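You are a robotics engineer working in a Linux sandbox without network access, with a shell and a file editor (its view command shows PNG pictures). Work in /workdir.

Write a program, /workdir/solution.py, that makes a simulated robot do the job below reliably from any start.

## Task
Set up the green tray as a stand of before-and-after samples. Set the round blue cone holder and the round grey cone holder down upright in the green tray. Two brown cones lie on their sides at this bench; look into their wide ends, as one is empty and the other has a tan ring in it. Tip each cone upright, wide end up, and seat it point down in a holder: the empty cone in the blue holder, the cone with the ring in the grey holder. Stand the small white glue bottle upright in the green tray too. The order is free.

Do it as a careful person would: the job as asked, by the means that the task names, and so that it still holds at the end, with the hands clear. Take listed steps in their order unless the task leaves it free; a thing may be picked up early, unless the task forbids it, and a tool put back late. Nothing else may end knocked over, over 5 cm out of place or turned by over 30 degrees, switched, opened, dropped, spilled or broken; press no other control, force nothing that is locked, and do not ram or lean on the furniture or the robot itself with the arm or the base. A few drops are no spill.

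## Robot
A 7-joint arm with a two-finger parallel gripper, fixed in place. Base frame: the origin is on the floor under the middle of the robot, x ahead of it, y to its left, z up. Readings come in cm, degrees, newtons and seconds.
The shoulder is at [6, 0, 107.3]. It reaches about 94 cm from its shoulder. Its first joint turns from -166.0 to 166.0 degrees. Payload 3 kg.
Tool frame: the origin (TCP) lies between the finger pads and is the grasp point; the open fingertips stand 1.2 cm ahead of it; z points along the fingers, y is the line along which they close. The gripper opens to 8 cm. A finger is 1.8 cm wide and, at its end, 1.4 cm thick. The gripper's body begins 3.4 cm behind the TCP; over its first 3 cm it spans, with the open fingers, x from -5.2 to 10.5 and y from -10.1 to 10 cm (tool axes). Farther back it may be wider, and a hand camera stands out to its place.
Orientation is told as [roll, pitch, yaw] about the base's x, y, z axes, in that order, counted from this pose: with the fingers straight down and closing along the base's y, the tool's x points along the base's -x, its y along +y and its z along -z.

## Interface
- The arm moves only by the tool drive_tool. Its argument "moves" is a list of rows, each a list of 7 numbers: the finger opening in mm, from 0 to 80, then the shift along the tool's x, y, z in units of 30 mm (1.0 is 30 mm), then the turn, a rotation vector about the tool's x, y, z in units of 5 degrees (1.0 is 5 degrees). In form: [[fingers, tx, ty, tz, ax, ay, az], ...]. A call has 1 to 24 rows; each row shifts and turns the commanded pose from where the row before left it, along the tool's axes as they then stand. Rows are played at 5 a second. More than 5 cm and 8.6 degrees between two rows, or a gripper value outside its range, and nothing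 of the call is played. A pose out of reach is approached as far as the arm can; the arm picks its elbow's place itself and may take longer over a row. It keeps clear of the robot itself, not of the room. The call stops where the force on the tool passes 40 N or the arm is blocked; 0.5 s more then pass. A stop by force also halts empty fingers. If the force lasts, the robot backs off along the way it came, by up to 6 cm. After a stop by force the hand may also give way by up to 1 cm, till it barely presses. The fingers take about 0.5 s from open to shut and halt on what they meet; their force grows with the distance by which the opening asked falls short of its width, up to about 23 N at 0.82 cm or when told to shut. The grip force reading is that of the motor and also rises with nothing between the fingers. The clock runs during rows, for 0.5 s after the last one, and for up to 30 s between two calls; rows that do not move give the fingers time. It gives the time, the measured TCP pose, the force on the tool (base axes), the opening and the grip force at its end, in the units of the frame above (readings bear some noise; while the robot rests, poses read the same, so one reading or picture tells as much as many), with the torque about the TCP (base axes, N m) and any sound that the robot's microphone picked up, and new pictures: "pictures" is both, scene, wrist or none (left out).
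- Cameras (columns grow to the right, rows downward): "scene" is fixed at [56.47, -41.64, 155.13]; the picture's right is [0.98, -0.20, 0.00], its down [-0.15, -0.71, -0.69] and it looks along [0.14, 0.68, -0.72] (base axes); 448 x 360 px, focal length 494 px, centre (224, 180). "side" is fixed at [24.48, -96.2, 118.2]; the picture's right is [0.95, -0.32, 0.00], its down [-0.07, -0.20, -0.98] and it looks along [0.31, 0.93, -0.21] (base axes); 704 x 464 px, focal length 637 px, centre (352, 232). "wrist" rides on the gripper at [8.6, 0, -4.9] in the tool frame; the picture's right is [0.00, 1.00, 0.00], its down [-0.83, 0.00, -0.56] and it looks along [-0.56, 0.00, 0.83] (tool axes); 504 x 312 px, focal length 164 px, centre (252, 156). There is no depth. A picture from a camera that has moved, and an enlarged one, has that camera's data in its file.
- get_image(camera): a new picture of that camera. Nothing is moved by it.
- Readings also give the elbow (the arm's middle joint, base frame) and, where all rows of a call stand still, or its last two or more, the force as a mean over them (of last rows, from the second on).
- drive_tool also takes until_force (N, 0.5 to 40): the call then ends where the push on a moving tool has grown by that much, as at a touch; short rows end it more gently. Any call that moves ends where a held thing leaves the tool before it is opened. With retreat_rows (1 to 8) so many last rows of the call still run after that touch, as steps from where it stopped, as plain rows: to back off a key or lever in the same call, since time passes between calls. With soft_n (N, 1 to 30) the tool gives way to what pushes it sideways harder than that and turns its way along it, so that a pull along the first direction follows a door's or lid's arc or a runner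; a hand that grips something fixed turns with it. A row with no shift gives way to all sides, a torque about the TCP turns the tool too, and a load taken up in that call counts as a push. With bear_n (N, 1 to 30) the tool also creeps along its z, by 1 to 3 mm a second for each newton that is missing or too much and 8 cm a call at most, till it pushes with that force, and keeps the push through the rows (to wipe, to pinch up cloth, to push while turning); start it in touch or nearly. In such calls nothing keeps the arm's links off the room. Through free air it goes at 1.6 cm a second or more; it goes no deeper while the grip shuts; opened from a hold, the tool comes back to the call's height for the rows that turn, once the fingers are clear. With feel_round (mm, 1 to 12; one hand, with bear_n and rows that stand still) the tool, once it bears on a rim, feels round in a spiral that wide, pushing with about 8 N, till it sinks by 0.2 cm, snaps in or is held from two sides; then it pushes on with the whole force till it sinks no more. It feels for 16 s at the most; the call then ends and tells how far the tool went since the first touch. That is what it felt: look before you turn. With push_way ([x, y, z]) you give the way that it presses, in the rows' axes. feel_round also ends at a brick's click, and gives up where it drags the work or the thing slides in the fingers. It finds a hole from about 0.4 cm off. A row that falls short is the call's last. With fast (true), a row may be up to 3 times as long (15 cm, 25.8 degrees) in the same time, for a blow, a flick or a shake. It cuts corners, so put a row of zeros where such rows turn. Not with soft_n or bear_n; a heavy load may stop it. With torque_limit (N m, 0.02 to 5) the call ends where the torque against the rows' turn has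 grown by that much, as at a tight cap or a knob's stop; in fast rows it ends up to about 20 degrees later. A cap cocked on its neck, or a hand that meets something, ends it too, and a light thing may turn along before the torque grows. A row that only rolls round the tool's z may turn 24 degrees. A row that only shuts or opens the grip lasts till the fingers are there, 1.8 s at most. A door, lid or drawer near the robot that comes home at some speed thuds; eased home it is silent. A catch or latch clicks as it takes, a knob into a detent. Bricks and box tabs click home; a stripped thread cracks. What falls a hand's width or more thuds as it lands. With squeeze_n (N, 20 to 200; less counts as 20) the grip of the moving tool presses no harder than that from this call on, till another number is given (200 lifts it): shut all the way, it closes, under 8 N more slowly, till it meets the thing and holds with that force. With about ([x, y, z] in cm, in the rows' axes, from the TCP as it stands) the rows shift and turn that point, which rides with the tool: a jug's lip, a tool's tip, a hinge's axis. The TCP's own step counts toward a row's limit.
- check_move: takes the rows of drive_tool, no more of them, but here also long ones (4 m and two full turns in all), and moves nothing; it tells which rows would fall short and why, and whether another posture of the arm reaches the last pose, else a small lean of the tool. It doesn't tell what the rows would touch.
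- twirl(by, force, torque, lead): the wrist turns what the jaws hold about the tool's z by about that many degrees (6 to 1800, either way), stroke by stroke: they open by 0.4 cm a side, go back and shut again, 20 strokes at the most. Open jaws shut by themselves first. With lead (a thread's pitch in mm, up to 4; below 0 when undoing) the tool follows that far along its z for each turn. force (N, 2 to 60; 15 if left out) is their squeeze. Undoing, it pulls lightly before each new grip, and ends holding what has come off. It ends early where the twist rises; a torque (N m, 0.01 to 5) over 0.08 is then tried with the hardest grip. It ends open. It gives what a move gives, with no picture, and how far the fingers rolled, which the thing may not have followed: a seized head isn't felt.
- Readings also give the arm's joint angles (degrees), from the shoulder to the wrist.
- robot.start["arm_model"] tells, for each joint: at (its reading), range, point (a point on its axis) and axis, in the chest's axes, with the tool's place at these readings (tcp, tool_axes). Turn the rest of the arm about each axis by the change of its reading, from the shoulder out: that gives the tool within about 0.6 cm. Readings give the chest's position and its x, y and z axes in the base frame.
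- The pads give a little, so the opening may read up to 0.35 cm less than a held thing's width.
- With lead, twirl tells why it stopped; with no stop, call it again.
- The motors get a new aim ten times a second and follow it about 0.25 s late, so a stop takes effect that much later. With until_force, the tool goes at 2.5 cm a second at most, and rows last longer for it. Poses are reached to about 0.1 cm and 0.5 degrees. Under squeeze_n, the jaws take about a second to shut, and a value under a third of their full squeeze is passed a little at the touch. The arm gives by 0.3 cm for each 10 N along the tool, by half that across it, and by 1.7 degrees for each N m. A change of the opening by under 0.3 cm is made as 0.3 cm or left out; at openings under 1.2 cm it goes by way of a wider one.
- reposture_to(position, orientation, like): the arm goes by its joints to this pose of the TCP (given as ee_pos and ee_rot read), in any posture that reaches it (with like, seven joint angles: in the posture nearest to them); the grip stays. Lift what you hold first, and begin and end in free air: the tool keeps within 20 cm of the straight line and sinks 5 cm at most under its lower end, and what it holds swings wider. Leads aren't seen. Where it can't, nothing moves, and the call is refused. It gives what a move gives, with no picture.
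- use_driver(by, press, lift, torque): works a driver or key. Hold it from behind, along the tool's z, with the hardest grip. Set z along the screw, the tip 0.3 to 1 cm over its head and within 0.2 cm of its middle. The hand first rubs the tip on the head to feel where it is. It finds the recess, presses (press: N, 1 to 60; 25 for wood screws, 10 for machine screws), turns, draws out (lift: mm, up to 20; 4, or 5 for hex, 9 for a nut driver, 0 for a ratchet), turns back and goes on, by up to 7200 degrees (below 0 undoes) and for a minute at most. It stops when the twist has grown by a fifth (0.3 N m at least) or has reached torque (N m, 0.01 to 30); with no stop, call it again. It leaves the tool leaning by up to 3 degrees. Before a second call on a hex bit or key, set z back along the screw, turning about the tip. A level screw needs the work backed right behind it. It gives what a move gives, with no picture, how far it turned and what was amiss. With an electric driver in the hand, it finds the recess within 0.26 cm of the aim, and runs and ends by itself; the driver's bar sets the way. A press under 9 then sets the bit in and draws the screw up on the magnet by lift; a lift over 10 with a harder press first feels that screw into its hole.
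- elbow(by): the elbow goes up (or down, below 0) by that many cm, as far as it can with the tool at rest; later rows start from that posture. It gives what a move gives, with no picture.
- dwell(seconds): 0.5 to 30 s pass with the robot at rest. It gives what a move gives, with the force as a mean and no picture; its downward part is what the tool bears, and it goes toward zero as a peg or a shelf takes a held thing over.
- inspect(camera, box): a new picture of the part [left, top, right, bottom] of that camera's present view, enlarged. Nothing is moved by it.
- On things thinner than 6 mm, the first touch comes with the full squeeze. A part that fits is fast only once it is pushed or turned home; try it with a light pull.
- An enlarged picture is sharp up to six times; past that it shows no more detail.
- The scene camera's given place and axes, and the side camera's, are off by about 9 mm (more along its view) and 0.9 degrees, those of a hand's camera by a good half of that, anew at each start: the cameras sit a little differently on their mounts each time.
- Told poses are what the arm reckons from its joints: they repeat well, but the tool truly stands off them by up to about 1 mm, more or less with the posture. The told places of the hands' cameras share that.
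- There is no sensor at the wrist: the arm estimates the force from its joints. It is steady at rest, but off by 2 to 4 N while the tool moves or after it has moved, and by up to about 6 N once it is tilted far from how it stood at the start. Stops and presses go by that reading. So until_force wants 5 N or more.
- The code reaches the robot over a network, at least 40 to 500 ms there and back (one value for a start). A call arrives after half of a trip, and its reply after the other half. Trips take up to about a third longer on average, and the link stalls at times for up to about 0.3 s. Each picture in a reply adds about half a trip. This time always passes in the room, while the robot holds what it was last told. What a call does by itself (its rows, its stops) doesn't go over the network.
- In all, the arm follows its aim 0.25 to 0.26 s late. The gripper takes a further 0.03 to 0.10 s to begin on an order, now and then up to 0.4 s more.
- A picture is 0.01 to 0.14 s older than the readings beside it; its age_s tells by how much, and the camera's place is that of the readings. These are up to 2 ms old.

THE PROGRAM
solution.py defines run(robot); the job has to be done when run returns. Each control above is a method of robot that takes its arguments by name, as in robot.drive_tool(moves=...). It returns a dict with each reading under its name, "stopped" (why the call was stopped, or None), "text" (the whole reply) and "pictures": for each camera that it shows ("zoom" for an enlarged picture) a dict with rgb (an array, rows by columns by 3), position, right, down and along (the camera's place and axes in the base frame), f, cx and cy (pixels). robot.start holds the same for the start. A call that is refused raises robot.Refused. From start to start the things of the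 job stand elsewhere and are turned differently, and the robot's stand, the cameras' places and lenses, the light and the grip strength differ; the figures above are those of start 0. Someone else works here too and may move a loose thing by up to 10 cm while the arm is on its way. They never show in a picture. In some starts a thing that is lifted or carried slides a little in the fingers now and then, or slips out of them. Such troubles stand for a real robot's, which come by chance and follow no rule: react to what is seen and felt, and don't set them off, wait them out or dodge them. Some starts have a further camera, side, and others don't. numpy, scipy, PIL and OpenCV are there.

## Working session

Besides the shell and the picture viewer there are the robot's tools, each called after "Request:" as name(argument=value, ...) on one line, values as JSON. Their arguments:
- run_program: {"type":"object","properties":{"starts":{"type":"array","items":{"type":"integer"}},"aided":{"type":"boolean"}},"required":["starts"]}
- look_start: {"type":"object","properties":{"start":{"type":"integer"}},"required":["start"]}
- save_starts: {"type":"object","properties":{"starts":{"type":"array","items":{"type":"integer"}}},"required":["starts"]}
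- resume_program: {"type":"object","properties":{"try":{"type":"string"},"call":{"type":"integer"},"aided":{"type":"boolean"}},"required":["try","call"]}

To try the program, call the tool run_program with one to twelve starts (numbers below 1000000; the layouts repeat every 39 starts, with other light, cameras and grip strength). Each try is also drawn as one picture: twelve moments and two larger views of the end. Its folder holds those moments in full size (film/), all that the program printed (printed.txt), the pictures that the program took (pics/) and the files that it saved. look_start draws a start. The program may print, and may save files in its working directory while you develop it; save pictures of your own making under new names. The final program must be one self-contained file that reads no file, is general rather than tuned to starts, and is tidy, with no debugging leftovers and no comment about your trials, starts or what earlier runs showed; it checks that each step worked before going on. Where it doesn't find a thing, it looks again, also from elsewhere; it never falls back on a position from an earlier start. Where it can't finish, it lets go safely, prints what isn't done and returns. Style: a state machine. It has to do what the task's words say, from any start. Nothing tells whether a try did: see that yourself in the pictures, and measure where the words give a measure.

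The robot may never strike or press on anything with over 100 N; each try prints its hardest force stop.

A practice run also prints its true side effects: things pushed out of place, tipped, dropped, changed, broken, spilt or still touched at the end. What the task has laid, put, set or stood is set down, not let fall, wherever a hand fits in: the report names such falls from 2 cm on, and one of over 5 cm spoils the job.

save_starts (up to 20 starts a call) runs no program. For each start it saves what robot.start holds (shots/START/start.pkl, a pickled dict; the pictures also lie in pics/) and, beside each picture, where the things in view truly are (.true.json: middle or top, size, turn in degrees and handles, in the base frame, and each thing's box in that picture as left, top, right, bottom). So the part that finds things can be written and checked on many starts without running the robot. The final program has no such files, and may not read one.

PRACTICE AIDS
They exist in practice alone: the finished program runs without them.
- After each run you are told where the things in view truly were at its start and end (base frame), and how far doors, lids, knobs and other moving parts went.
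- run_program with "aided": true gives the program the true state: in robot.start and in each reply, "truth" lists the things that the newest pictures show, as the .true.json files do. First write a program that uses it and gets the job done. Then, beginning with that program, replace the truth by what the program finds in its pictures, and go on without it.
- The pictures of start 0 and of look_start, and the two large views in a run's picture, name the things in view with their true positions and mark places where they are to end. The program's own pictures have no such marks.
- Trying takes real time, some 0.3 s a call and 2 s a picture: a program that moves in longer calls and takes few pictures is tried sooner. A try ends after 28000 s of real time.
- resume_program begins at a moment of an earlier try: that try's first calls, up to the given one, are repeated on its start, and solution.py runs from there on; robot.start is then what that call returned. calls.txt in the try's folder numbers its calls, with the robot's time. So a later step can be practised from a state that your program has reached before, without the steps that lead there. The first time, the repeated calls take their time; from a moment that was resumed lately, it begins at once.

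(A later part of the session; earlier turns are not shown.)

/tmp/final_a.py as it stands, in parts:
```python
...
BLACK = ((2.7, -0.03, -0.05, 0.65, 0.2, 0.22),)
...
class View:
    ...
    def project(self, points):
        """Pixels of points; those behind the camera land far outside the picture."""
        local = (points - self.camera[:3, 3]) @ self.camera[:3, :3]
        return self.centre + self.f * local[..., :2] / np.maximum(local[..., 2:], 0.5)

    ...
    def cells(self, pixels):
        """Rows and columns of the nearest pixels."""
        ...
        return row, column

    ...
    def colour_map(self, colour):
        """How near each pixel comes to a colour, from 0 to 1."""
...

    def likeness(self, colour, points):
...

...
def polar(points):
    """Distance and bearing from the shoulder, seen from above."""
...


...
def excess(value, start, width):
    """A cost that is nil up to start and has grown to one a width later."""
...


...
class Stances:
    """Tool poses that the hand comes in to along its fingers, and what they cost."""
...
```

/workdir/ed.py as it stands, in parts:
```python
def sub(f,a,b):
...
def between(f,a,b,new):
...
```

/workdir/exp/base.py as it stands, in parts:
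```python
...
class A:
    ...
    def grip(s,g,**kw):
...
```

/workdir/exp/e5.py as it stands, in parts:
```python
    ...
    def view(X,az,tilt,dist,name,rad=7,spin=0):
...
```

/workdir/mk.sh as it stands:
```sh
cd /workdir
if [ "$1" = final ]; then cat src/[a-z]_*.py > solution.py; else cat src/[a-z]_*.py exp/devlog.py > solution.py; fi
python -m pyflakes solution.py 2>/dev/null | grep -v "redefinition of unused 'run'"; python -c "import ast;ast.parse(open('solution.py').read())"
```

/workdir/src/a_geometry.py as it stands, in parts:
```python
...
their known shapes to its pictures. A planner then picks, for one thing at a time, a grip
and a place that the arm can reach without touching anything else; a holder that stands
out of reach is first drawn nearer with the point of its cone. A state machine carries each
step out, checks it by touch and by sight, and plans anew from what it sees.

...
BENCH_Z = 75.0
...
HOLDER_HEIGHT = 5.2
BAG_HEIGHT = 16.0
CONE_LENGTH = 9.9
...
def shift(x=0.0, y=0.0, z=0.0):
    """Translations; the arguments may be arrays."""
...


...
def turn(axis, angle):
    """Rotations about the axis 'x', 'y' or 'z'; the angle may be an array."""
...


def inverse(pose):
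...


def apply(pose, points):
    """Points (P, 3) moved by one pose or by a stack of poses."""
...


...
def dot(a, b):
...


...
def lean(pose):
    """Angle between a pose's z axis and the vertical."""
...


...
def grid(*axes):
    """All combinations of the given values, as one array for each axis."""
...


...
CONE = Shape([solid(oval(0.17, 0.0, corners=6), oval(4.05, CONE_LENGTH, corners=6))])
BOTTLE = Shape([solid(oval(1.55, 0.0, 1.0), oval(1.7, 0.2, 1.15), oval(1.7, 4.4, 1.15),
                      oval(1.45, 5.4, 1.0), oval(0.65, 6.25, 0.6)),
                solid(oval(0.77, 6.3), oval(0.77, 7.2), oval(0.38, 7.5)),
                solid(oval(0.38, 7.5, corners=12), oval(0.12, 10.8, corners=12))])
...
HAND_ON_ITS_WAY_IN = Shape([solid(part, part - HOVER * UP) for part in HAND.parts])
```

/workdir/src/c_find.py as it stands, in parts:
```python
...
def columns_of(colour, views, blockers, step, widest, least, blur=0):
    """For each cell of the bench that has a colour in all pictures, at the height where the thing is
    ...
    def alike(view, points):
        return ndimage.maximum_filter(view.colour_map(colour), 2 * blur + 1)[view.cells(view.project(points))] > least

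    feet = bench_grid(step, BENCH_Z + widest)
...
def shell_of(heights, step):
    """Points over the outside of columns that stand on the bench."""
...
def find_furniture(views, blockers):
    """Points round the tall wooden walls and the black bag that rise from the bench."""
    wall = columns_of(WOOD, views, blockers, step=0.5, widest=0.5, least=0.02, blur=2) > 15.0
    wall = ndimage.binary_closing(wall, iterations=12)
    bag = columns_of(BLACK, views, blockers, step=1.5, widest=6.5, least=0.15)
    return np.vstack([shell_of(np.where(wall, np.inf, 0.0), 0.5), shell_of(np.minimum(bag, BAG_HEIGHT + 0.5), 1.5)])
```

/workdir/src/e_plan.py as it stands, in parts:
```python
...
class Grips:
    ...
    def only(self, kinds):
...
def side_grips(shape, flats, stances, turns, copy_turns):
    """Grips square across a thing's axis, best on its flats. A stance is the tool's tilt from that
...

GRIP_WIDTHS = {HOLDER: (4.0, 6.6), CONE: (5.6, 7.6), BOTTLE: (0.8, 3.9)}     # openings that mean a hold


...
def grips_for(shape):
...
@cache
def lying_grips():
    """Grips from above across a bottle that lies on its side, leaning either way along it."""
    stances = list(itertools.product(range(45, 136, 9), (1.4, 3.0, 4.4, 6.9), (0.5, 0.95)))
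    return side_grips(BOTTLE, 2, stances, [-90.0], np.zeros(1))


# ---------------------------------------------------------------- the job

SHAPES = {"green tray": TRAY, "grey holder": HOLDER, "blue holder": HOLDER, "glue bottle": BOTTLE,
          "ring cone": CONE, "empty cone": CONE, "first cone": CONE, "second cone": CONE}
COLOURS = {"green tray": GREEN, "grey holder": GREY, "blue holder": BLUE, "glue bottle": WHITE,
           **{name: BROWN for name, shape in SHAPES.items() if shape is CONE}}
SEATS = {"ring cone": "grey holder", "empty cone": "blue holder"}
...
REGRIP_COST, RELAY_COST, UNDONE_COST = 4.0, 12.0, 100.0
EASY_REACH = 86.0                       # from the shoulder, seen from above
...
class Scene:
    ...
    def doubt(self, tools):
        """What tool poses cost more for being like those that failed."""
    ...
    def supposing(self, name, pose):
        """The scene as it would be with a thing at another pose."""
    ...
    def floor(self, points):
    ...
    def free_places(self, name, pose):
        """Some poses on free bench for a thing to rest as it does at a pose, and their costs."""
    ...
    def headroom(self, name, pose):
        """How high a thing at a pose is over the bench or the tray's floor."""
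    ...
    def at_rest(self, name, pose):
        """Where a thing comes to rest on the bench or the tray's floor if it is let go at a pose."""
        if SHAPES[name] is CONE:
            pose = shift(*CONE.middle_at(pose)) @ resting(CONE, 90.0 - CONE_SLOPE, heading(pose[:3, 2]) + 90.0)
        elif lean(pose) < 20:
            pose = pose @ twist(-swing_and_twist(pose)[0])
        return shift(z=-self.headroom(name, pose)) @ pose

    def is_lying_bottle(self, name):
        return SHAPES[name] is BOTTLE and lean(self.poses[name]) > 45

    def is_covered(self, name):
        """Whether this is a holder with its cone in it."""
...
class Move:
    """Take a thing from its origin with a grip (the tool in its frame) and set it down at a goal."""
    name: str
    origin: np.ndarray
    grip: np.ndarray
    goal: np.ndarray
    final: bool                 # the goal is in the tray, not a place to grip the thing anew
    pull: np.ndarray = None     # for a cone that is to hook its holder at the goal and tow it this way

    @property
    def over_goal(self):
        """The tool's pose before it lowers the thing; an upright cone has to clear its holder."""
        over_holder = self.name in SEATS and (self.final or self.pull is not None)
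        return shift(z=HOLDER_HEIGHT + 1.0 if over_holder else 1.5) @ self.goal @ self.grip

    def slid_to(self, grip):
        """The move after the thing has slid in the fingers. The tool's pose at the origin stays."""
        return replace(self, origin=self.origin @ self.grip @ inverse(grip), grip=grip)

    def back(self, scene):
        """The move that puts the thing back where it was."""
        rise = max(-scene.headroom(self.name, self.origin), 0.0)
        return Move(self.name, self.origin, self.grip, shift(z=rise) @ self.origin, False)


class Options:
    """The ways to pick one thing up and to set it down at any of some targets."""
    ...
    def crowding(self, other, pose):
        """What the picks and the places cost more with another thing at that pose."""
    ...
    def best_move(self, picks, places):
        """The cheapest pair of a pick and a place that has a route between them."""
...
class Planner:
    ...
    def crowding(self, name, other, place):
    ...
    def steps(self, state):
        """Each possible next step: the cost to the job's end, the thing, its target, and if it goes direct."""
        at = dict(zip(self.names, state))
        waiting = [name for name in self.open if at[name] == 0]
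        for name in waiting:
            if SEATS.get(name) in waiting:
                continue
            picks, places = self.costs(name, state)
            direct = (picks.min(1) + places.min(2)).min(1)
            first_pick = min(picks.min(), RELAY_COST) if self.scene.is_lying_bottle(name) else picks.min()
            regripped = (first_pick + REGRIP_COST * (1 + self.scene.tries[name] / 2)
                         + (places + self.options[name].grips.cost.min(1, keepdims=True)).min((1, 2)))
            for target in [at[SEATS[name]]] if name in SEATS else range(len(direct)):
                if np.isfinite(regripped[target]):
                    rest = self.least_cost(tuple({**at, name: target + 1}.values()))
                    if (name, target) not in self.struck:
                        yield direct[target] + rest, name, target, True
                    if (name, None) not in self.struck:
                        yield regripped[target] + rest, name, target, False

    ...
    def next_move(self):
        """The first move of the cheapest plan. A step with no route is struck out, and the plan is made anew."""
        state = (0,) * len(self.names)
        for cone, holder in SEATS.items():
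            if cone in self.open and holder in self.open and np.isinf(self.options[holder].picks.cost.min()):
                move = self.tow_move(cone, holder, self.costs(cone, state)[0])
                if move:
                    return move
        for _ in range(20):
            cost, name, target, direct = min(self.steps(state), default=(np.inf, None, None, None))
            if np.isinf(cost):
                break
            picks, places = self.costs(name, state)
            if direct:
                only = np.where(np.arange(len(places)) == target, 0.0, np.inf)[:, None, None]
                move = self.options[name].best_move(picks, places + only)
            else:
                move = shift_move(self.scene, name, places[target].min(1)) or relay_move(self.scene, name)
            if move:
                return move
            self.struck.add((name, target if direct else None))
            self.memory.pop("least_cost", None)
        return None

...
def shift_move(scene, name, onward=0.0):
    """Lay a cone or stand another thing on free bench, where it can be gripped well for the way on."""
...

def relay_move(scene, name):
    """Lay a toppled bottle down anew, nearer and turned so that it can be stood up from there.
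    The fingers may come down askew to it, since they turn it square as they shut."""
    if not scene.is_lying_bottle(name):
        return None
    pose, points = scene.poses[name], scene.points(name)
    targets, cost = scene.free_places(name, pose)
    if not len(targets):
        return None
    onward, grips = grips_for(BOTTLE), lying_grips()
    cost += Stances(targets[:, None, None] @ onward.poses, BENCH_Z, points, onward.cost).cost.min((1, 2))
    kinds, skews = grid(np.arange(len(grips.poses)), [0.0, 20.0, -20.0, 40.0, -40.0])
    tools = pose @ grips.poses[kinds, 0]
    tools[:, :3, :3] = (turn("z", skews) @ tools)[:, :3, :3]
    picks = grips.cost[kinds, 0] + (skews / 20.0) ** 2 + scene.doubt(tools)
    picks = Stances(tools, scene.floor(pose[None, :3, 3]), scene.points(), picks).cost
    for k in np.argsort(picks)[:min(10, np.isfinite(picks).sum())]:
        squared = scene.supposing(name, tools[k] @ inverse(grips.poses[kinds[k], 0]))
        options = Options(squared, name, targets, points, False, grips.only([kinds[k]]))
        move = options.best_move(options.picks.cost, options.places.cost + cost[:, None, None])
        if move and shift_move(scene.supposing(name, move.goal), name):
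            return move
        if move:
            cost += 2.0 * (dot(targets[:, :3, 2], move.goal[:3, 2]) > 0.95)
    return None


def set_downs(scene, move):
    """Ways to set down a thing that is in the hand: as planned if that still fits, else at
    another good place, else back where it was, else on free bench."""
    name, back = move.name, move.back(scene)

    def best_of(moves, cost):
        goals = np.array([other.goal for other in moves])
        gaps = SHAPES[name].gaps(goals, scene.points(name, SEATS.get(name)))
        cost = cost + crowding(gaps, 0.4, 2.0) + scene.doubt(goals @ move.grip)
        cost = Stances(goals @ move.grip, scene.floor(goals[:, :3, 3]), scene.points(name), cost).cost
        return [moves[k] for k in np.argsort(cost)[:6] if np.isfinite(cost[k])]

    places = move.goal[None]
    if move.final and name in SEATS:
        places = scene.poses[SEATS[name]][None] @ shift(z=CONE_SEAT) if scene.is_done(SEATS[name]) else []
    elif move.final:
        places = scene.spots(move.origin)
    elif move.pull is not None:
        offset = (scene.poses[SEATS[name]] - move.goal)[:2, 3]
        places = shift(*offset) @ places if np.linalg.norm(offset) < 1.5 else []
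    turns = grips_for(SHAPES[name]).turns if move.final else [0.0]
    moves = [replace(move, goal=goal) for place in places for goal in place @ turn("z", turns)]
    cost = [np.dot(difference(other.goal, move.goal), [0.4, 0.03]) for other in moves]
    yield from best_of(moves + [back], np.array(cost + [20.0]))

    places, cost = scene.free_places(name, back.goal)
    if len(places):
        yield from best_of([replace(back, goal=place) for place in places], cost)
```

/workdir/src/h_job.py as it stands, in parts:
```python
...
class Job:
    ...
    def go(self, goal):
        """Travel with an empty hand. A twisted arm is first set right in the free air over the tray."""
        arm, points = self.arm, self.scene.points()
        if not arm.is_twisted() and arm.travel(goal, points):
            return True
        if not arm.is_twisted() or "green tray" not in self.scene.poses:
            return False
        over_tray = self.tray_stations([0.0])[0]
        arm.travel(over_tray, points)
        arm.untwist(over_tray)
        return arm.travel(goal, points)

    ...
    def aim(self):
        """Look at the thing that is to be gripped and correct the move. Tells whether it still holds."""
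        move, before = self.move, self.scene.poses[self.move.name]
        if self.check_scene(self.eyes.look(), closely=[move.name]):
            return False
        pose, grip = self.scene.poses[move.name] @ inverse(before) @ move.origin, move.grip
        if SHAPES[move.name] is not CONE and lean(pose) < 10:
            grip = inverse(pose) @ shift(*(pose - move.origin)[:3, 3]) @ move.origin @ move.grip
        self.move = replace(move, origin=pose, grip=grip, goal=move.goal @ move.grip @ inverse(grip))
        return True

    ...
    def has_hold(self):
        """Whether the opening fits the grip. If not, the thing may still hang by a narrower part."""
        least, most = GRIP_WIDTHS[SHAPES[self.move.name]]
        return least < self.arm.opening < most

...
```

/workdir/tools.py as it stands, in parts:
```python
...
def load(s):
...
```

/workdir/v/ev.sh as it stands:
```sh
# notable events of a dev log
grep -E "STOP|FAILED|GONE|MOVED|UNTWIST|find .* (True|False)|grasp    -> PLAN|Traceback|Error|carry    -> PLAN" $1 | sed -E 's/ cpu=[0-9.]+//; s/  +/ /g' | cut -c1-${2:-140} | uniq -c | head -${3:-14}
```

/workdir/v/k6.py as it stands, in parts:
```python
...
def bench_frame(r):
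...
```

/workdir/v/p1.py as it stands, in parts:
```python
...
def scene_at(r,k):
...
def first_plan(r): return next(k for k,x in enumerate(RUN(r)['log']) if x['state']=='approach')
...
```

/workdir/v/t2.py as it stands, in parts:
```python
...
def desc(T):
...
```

```bash
cd /workdir && cp -r src /tmp/src_tow && cat > /tmp/e2.py <<'E'
from ed import *
sub('e_plan.py','''    return side_grips(BOTTLE, 2, stances, [-90.0], np.zeros(1))
''','''    return side_grips(BOTTLE, 2, stances, [-90.0], np.zeros(1))


@cache
def nozzle_grips():
    """Grips on the very top of a bottle, which need the least reach."""
    stances = list(itertools.product((38, 44, 50, 56), (9.2, 9.7), (0.3, 0.55)))
    return side_grips(BOTTLE, 2, stances, [0.0], np.zeros(1))
''')
sub('e_plan.py','''def set_downs(scene, move):''','''def fetch_move(scene, name):
    """Stand a bottle nearer that is just out of reach. The fingers come in to one side of its
    nozzle, and tilt it toward their middle as they shut."""
    pose, points = scene.poses[name], scene.points(name)
    if SHAPES[name] is not BOTTLE or lean(pose) > 10 or polar(pose[:3, 3])[0] < EASY_REACH:
        return None
    targets, cost = scene.free_places(name, pose)
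    grips = nozzle_grips()
    kinds, asides, tips = grid(np.arange(len(grips.poses)), np.arange(-60.0, 61.0, 3.0), np.linspace(-20, 20, 9))
    edge = shift(y=-BOTTLE_FOOT * np.sign(tips))
    tipped = (shift(*pose[:3, 3]) @ turn("z", polar(pose[:3, 3])[1] + asides)
              @ edge @ turn("x", tips) @ inverse(edge))
    tools = tipped @ grips.poses[kinds, 0]
    picks = Stances(tools, BENCH_Z, points, grips.cost[kinds, 0] + (tips / 10.0) ** 2 + scene.doubt(tools)).cost
    targets = (shift(*targets[:, :3, 3].T)[:, None] @ turn("z", np.arange(0.0, 360.0, 30.0))).reshape(-1, 4, 4)
    for k in np.argsort(picks)[:min(10, np.isfinite(picks).sum(), len(cost))]:
        options = Options(scene.supposing(name, tipped[k]), name, targets, points, False, grips.only([kinds[k]]))
        move = options.best_move(options.picks.cost, options.places.cost + np.repeat(cost, 12)[:, None, None])
        if move:
            return move
    return None


def set_downs(scene, move):''')
sub('a_geometry.py','''BAG_HEIGHT =''','''BOTTLE_FOOT = 1.3                       # about how far the edge of the bottle's foot is from its axis
BAG_HEIGHT =''')
sub('e_plan.py','BOTTLE: (0.8, 3.9)','BOTTLE: (0.1, 3.9)')
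sub('e_plan.py','''picks.min(), RELAY_COST) if self.scene.is_lying_bottle(name) else''','''picks.min(), RELAY_COST) if SHAPES[name] is BOTTLE else''')
sub('e_plan.py','''or relay_move(self.scene, name)''','''or relay_move(self.scene, name) or fetch_move(self.scene, name)''')
between('h_job.py','''        pose, grip = self.scene.poses[move.name] @ inverse(before) @ move.origin, move.grip''','''        return True

    def grasp''','''        after = self.scene.poses[move.name]
        upright = SHAPES[move.name] is not CONE and lean(after) < 10
        change = shift(*(after - before)[:3, 3]) if upright else after @ inverse(before)
        self.move = replace(move, origin=change @ move.origin)
''')
E
cat ed.py; PYTHONPATH=. python /tmp/e2.py; grep -n -A12 "def aim" src/h_job.py
```

```text
def sub(f,a,b):
    f='/workdir/src/'+f if '/' not in f else f
    s=open(f).read(); assert s.count(a)==1,(f,a,s.count(a)); open(f,'w').write(s.replace(a,b))
def between(f,a,b,new):
    f='/workdir/src/'+f if '/' not in f else f
    s=open(f).read(); assert s.count(a)==1,(f,a,s.count(a)); i=s.index(a); j=s.index(b,i) if b else len(s); open(f,'w').write(s[:i]+new+s[j:])
208:    def aim(self):
209-        """Look at the thing that is to be gripped and correct the move. Tells whether it still holds."""
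210-        move, before = self.move, self.scene.poses[self.move.name]
211-        if self.check_scene(self.eyes.look(), closely=[move.name]):
212-            return False
213-        after = self.scene.poses[move.name]
214-        upright = SHAPES[move.name] is not CONE and lean(after) < 10
215-        change = shift(*(after - before)[:3, 3]) if upright else after @ inverse(before)
216-        self.move = replace(move, origin=change @ move.origin)
217-        return True
218-
219-    def grasp(self):
220-        """Come in along the fingers, look once more, and grip."""
```

```bash
cd /workdir && bash mk.sh && cd v && export OMP_NUM_THREADS=1 OPENBLAS_NUM_THREADS=1 && cat > k14.py <<'E'
from k6 import *
from t2 import scene_of,truth
import pickle,time
F=pickle.load(open('furn.pkl','rb')); r='046:70'
sc=scene_at(r,first_plan(r)); B=bench_frame(r); p0=sc.poses['glue bottle']
for dr in (0,0.2,0.4):
  for dx in (-0.3,0,0.3,0.6):
    l=apply(inverse(B),F[r]); l[l[:,0]>55,0]+=dx; sc.furniture=apply(B,l); sc.poses['glue bottle']=shift(dr)@p0
    t=time.time(); m=fetch_move(sc.supposing('blue holder',shift(-30,30)@sc.poses['blue holder']),'glue bottle')
    print('r %.1f wall %.1f'%(polar(p0[:3,3])[0]+dr,68+dx),m and ('tip %.0f'%lean(m.origin),m.grip[:3,3],desc(m.origin@m.grip),desc(m.goal@m.grip)),'%.1fs'%(time.time()-t),flush=True)
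E
python k14.py
```

```text
r 93.4 wall 67.7 ('tip 20', array([-0.55,  0.  ,  9.7 ]), 'r90.5 tilt 47 to -27 st 2.3 q7   84', 'r75.6 tilt 44 to  -9 st 0.2 q7   -8') 1.6s
r 93.4 wall 68.0 ('tip 20', array([-0.55,  0.  ,  9.7 ]), 'r90.5 tilt 47 to -27 st 2.3 q7   84', 'r75.6 tilt 44 to  -9 st 0.2 q7   -8') 0.6s
r 93.4 wall 68.3 ('tip 20', array([-0.55,  0.  ,  9.7 ]), 'r90.5 tilt 47 to -27 st 2.3 q7   84', 'r75.6 tilt 44 to  -9 st 0.2 q7   -8') 0.6s
r 93.4 wall 68.6 ('tip 20', array([-0.55,  0.  ,  9.7 ]), 'r90.5 tilt 47 to -27 st 2.3 q7   84', 'r75.6 tilt 44 to  -9 st 0.2 q7   -8') 0.7s
r 93.6 wall 67.7 ('tip 20', array([-0.55,  0.  ,  9.7 ]), 'r90.7 tilt 53 to -31 st 4.0 q7   90', 'r78.7 tilt 50 to  -9 st 0.4 q7  -13') 0.6s
r 93.6 wall 68.0 ('tip 20', array([-0.55,  0.  ,  9.7 ]), 'r90.8 tilt 53 to -28 st 2.9 q7   90', 'r79.1 tilt 50 to -69 st 1.8 q7  107') 0.7s
r 93.6 wall 68.3 ('tip 20', array([-0.55,  0.  ,  9.7 ]), 'r90.8 tilt 53 to -28 st 2.9 q7   90', 'r78.7 tilt 50 to  -9 st 0.4 q7  -13') 0.5s
r 93.6 wall 68.6 ('tip 20', array([-0.55,  0.  ,  9.7 ]), 'r90.9 tilt 47 to -21 st 2.3 q7   73', 'r75.8 tilt 44 to  -9 st 0.2 q7   -8') 0.7s
r 93.8 wall 67.7 None 0.4s
r 93.8 wall 68.0 None 0.4s
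r 93.8 wall 68.3 ('tip 20', array([-0.55,  0.  ,  9.7 ]), 'r91.0 tilt 58 to -31 st 5.5 q7   96', 'r79.1 tilt 56 to  52 st 1.1 q7 -117') 0.4s
r 93.8 wall 68.6 ('tip 20', array([-0.55,  0.  ,  9.7 ]), 'r91.1 tilt 53 to -25 st 4.4 q7   79', 'r78.9 tilt 50 to  -9 st 0.4 q7  -13') 0.4s
```

Request:
run_program(starts=[70], aided=true)

```text
start 70: the program ran to its end; ended at 315 s after 152 calls; force stops 0; side effects: none; picture: runs/050_start70/film.png
truly, at the start (base frame, cm): cone holder middle [89.4, 35.2, 77.6], turned 83.0 degrees; green packing tray top [55.8, 37.5, 75.4], turned -45.0 degrees; cone holder middle [62.9, 16.3, 77.6], turned -45.0 degrees; brown cone middle [70.6, 6.7, 76.8], turned 30.0 degrees; blue cone holder top [89.4, 35.2, 75.5], turned 83.0 degrees; finished cone middle [46.9, 36.2, 77.2], turned 130.0 degrees; grey cone holder top [62.9, 16.3, 75.5], turned -45.0 degrees; glue bottle middle [99.4, 5.8, 80.4], turned -50.0 degrees
truly, at the end (base frame, cm): cone holder middle [65.9, 39.4, 78.0], turned -145.0 degrees; green packing tray top [55.9, 37.5, 75.4], turned -45.0 degrees; cone holder middle [53.9, 27.9, 78.0], turned -90.0 degrees; brown cone middle [65.9, 39.4, 80.8], turned 95.0 degrees; blue cone holder top [65.9, 39.4, 75.9], turned -145.0 degrees; finished cone middle [53.9, 27.9, 80.8], turned -150.0 degrees; grey cone holder top [53.9, 27.9, 75.9], turned -90.0 degrees; glue bottle middle [55.9, 37.6, 80.8], turned -23.0 degrees; green packing tray middle [55.9, 37.5, 77.5], turned -45.0 degrees; black backpack middle [42.7, 62.8, 82.5], turned -45.0 degrees; tied cable coil middle [67.5, 61.9, 75.8], turned -105.0 degrees; orange box middle [81.8, 67.7, 117.0], turned -39.0 degrees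; blue label box middle [89.1, 61.6, 115.9], turned -39.0 degrees; marker pen middle [96.4, 50.5, 115.4], turned -42.0 degrees; drill feed lever middle [23.6, 73.5, 111.5], turned to -0.0 degrees (shut 0.0, open 75.0)
truly, parts that move: drill feed lever turns from 0 (shut) to 75 (open) degrees: -0 at the start, -0 to -0 on the way, -0 at the end
The stand of samples is set up.
```

```bash
cd /workdir && grep -n -A40 -m1 "glue bottle final" runs/050_start70/dev.txt | cut -c1-170 | sed -E 's/ cpu=[0-9.]+//; s/ M[0-9]+\/[0-9]+//' | head -40
```

```text
32:plan     -> APPROACH t=143 pic=19 glue bottle final=0 | r90.5 a2 z84.6 tilt47 to-27 | r75.6 a9 z84.7 tilt44 to-9
33-approach -> GRASP    t=156 pic=20 glue  err [-0.06 -0.    0.  ] yaw -6 tilt 0/0 op 8.00 q [ 48  73 -60  78  52  19  44]
34-grasp    -> CARRY    t=168 pic=21 op 0.42
35-carry    -> CARRY    t=172 pic=22 glue  err [-0.06 -0.03  0.15] yaw 6 tilt 20/19 op 0.42 q [ 23  46 -11 103  25 -12  -8]
36-carry    -> PLACE    t=175 pic=23 glue  err [-0.11 -0.05  0.18] yaw 6 tilt 0/0 op 0.42 q [ 23  46 -11 103  25 -12  -8]
37-      touch z=84.88 [0.3, 0.5, 1.2]
38-place    -> PLAN     t=181 pic=24 glue  err [-0.2   0.04  0.  ] yaw -0 tilt 0/0 op 7.96 q [ 29  29 -14 122  27 -15 -10]
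39-plan     -> APPROACH t=181 pic=24 glue bottle final=1 | r75.9 a9 z79.3 tilt32 to-90 | r62.5 a37 z79.7 tilt32 to-165
40-approach -> GRASP    t=190 pic=25 glue  err [-0.06  0.15  0.  ] yaw -4 tilt 0/0 op 7.96 q [ 22  58  -3  58 -30  74 -68]
41-grasp    -> CARRY    t=202 pic=26 op 3.02
42-      slid 0.25 0.4
43-carry    -> CARRY    t=209 pic=27 glue  err [-0.08 -0.11  0.1 ] yaw -0 tilt 1/0 op 3.02 q [ 40  48   4  84 -23  75 -27]
44-carry    -> PLACE    t=211 pic=28 glue  err [-0.05 -0.1   0.1 ] yaw -1 tilt 0/1 op 3.02 q [ 40  49   4  83 -23  76 -28]
45-      touch z=79.67 [0.6, 2.0, 2.0]
46-place    -> PLAN     t=218 pic=29 glue  err [-0.04  0.05  0.  ] yaw 1 tilt 0/0 op 7.96 q [ 43  52   5  65 -21  91 -30]
47-plan     -> APPROACH t=218 pic=29 blue holder final=0 | r89.9 a23 z79.9 tilt42 to7 | r76.8 a22 z79.9 tilt42 to68
48-approach -> GRASP    t=226 pic=30 blue  err [-0.19 -0.07  0.  ] yaw 8 tilt 0/0 op 7.96 q [ 16  52  10  85   9   1 -21]
49-      find blue holder True blue  err [-0.13  0.04  0.  ] yaw 1 tilt 0/0
50-      track blue holder MOVED blue  err [-0.13  0.04  0.  ] yaw 1 tilt 0/0
51-grasp    -> PLAN     t=232 pic=31 op 7.96
52-plan     -> APPROACH t=232 pic=31 blue holder final=1 | r87.2 a18 z79.1 tilt34 to-8 | r71.3 a33 z79.5 tilt34 to105
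53-approach -> GRASP    t=236 pic=32 blue  err [-0.24  0.01  0.  ] yaw 6 tilt 0/0 op 7.96 q [ 32  50 -15  86  13  12   4]
54-grasp    -> CARRY    t=248 pic=33 op 5.76
55-      slid 0.23 0.0
56-carry    -> CARRY    t=257 pic=34 blue  err [ 0.07  0.01 -0.01] yaw 0 tilt 0/0 op 5.76 q [   2   65   37   69   -2   67 -113]
57-carry    -> PLACE    t=259 pic=35 blue  err [-0.12  0.05 -0.01] yaw 1 tilt 0/0 op 5.76 q [   2   65   37   69   -2   67 -113]
58-      touch z=79.52 [1.0, 1.7, -1.3]
59-place    -> PLAN     t=266 pic=36 blue  err [ 0.   -0.02  0.  ] yaw 4 tilt 0/0 op 8.00 q [   2   64   37   56   -2   80 -114]
60-plan     -> APPROACH t=266 pic=36 empty cone final=1 | r66.2 a2 z79.4 tilt39 to87 | r70.2 a33 z85.9 tilt40 to3
61-approach -> GRASP    t=272 pic=37 empty err [-0.22 -0.11 -0.05] yaw 2 tilt 71/71 op 8.00 q [ -48   49   44   96    8   55 -156]
62-grasp    -> CARRY    t=283 pic=38 op 6.97
63-carry    -> CARRY    t=289 pic=39 empty err [-0.19  0.15 -0.02] yaw -1 tilt 71/71 op 6.97 q [  16   32   10  111  -61   -4 -132]
64-      track blue holder HIDDEN blue  err [ 0.   -0.02  0.  ] yaw 4 tilt 0/0
65-carry    -> PLACE    t=291 pic=40 empty err [-0.15 -0.02 -0.13] yaw -0 tilt 0/1 op 6.97 q [  17   32   10  111  -61   -4 -132]
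66-      touch z=85.83 [1.2, 0.8, -0.9]
67-place    -> PLAN     t=299 pic=41 empty err [-0.16 -0.06 -0.05] yaw 0 tilt 0/1 op 7.98 q [  28   21   -6  124  -70  -12 -120]
68-plan     -> REVIEW   t=299 pic=41 
69-review   -> PLAN     t=314 pic=43 [-0.67 -0.63 -0.04 -0.25 -0.45 -0.26] 2943
70-      green tray [55.75 37.47 77.5 ] green err [-0.15 -0.03  0.  ] yaw -0 tilt 0/0
71-      blue holder [65.7  39.28 78.  ] blue  err [-0.2  -0.12  0.  ] yaw 2 tilt 0/0
```

```bash
cd /workdir && cat > /tmp/e3.py <<'E'
from ed import *
between('e_plan.py','''@cache
def lying_grips():''','''# ---------------------------------------------------------------- the job''','''def askew_picks(pose):
    """Grips across a bottle that lies on its side, and for each pick its kind, tool pose and cost.
    The fingers may come down askew to the bottle, since they turn it square as they shut."""
    stances = list(itertools.product(range(45, 136, 9), (1.4, 3.0, 4.4, 6.9), (0.5, 0.95)))
    grips = side_grips(BOTTLE, 2, stances, [-90.0], np.zeros(1))
    kinds, skews = grid(np.arange(len(grips.poses)), [0.0, 20.0, -20.0, 40.0, -40.0])
    tools = pose @ grips.poses[kinds, 0]
    tools[:, :3, :3] = (turn("z", skews) @ tools)[:, :3, :3]
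    gaps = HAND_ON_ITS_WAY_IN.gaps(tools, apply(pose, BOTTLE.points))
    return grips, kinds, tools, crowding(gaps) + (skews / 20.0) ** 2


def nozzle_picks(pose):
    """Grips on top of a bottle that stands just out of reach, and for each pick its kind, tool pose and cost.
    The fingers may come in to one side of the nozzle, since they tilt the bottle over as they shut."""
    stances = list(itertools.product((38, 44, 50, 56), (9.2, 9.7, 10.1), (0.3, 0.55, 0.75)))
    grips = side_grips(BOTTLE, 2, stances, [0.0], np.arange(12) * 30.0)
    kinds, asides, tilts = grid(np.arange(len(grips.poses)), np.arange(-60.0, 61.0, 4.0),
                                np.outer([1, -1], [0.0, 8.0, 14.0, 16.0, 18.0, 20.0]).ravel())
    edge = shift(y=-BOTTLE_FOOT * np.sign(tilts))
    tools = (shift(*pose[:3, 3]) @ turn("z", polar(pose[:3, 3])[1] + asides)
             @ edge @ turn("x", tilts) @ inverse(edge) @ grips.poses[kinds, 0])
    return grips, kinds, tools, 0.1 * np.abs(tilts) + excess(np.abs(tilts), 15.0, 2.5)


''')
between('e_plan.py','def relay_move(scene, name):','def set_downs(','''def relay_move(scene, name):
    """Bring a bottle that lies or stands badly to where it can be gripped well. It is set down as it was."""
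    pose, points = scene.poses[name], scene.points(name)
    targets, cost = scene.free_places(name, pose)
    if SHAPES[name] is not BOTTLE or 10 <= lean(pose) < 45 or not len(targets):
        return None
    onward = grips_for(BOTTLE)
    cost += Stances(targets[:, None, None] @ onward.poses, BENCH_Z, points, onward.cost).cost.min((1, 2))
    grips, kinds, tools, picks = nozzle_picks(pose) if lean(pose) < 10 else askew_picks(pose)
    picks += grips.cost[kinds, 0] + scene.doubt(tools)
    picks = Stances(tools, scene.floor(pose[None, :3, 3]), points, picks).cost
    for k in np.argsort(picks)[:min(10, np.isfinite(picks).sum())]:
        gripped = scene.supposing(name, tools[k] @ inverse(grips.poses[kinds[k], 0]))
        options = Options(gripped, name, targets, points, False, grips.only([kinds[k]]))
        this_pick = np.where(grips.turns == 0.0, options.picks.cost, np.inf)
        move = options.best_move(this_pick, options.places.cost + cost[:, None, None])
        if move and shift_move(scene.supposing(name, move.goal), name):
            return move
        if move:
            cost += 2.0 * (dot(targets[:, :3, 2], move.goal[:3, 2]) > 0.95)
    return None


''')
sub('e_plan.py',' or fetch_move(self.scene, name)','')
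sub('e_plan.py','''    def is_lying_bottle(self, name):
        return SHAPES[name] is BOTTLE and lean(self.poses[name]) > 45

''','')
sub('e_plan.py','BOTTLE: (0.1, 3.9)}     # openings that mean a hold','''BOTTLE: (0.8, 3.9)}     # openings that mean a hold
NOZZLE_WIDTHS = (0.1, 1.6)''')
sub('e_plan.py','''    def slid_to(self, grip):''','''    @property
    def widths(self):
        """The openings between which the fingers hold the thing with this grip."""
        by_nozzle = SHAPES[self.name] is BOTTLE and self.grip[2, 3] > 8.5
        return NOZZLE_WIDTHS if by_nozzle else GRIP_WIDTHS[SHAPES[self.name]]

    def slid_to(self, grip):''')
sub('h_job.py','least, most = GRIP_WIDTHS[SHAPES[self.move.name]]','least, most = self.move.widths')
E
PYTHONPATH=. python /tmp/e3.py && bash mk.sh && grep -n "is_lying" src/*; cd v && export OMP_NUM_THREADS=1 OPENBLAS_NUM_THREADS=1 && sed -i 's/fetch_move/relay_move/; s/(0,0.2,0.4)/(0,0.2,0.4,0.6)/; s/(-0.3,0,0.3,0.6)/(-0.4,0,0.4)/' k14.py && python k14.py
```

```text
r 93.4 wall 67.6 ('tip 20', array([-0.55,  0.  ,  9.7 ]), 'r90.5 tilt 47 to -27 st 2.3 q7   84', 'r75.6 tilt 44 to  -7 st 0.2 q7   -8') 6.1s
r 93.4 wall 68.0 ('tip 18', array([-0.75,  0.  , 10.1 ]), 'r90.7 tilt 47 to -25 st 2.0 q7   79', 'r75.4 tilt 44 to  -7 st 0.2 q7   -8') 4.9s
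r 93.4 wall 68.4 ('tip 18', array([-0.75,  0.  , 10.1 ]), 'r90.7 tilt 47 to -25 st 2.0 q7   79', 'r75.4 tilt 44 to  -7 st 0.2 q7   -8') 4.4s
r 93.6 wall 67.6 ('tip 20', array([-0.75,  0.  ,  9.7 ]), 'r90.6 tilt 47 to -27 st 2.3 q7   84', 'r75.6 tilt 44 to  -7 st 0.2 q7   -8') 4.4s
r 93.6 wall 68.0 ('tip 20', array([-0.75,  0.  ,  9.7 ]), 'r90.6 tilt 47 to -27 st 2.3 q7   84', 'r75.6 tilt 44 to  -7 st 0.2 q7   -8') 4.8s
r 93.6 wall 68.4 ('tip 18', array([-0.75,  0.  , 10.1 ]), 'r90.9 tilt 52 to -28 st 2.3 q7   90', 'r78.5 tilt 50 to  -7 st 0.4 q7   -8') 4.0s
r 93.8 wall 67.6 ('tip 20', array([-0.75,  0.  , 10.1 ]), 'r90.7 tilt 53 to -31 st 2.5 q7   96', 'r79.2 tilt 50 to -67 st 1.7 q7  107') 4.7s
r 93.8 wall 68.0 ('tip 20', array([-0.75,  0.  , 10.1 ]), 'r90.7 tilt 53 to -31 st 2.5 q7   96', 'r78.7 tilt 50 to  -7 st 0.4 q7   -8') 4.3s
r 93.8 wall 68.4 ('tip 20', array([-0.75,  0.  , 10.1 ]), 'r90.7 tilt 53 to -31 st 2.5 q7   96', 'r78.7 tilt 50 to  -7 st 0.4 q7   -8') 3.7s
r 94.0 wall 67.6 None 2.2s
r 94.0 wall 68.0 None 2.5s
r 94.0 wall 68.4 ('tip 20', array([-0.75,  0.  , 10.1 ]), 'r91.0 tilt 58 to -30 st 3.3 q7  102', 'r75.5 tilt 56 to  77 st 0.7 q7 -123') 4.2s
```

```bash
cd /workdir && cat > /tmp/e4.py <<'E'
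from ed import *
sub('e_plan.py','''        rise = max(-scene.headroom(self.name, self.origin), 0.0)
        return Move(self.name, self.origin, self.grip, shift(z=rise) @ self.origin, False)
''','''        goal = scene.at_rest(self.name, self.origin)
        if SHAPES[self.name] is CONE:
            goal = shift(z=max(-scene.headroom(self.name, self.origin), 0.0)) @ self.origin
        return Move(self.name, self.origin, self.grip, goal, False)
''')
sub('e_plan.py','elif lean(pose) < 20:','elif lean(pose) < 25:')
sub('c_find.py','''        return ndimage.maximum_filter(view.colour_map(colour), 2 * blur + 1)[view.cells(view.project(points))] > least
''','''        likeness = ndimage.maximum_filter(view.colour_map(colour), 2 * blur + 1)
        return likeness[view.cells(view.project(points))] > least
''')
sub('c_find.py','''    wall = ndimage.binary_closing(wall, iterations=12)
    bag = columns_of(BLACK, views, blockers, step=1.5, widest=6.5, least=0.15)
    return np.vstack([shell_of(np.where(wall, np.inf, 0.0), 0.5), shell_of(np.minimum(bag, BAG_HEIGHT + 0.5), 1.5)])
''','''    wall = np.where(ndimage.binary_closing(wall, iterations=12), np.inf, 0.0)
    bag = np.minimum(columns_of(BLACK, views, blockers, step=1.5, widest=6.5, least=0.15), BAG_HEIGHT + 0.5)
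    return np.vstack([shell_of(wall, step=0.5), shell_of(bag, step=1.5)])
''')
sub('a_geometry.py','''and a place that the arm can reach without touching anything else; a holder that stands
out of reach is first drawn nearer with the point of its cone. A state machine carries each
step out, checks it by touch and by sight, and plans anew from what it sees.''','''and a place that the arm can reach without touching anything else. A holder that stands out
of reach is first drawn nearer with the point of its cone, and such a bottle is fetched by
its nozzle. A state machine carries each step out, checks it by touch and by sight, and plans
anew from what it sees.''')
E
PYTHONPATH=. python /tmp/e4.py && bash mk.sh && awk 'length>114{print FILENAME": "FNR}' src/*.py
```

```text
(no output)
```

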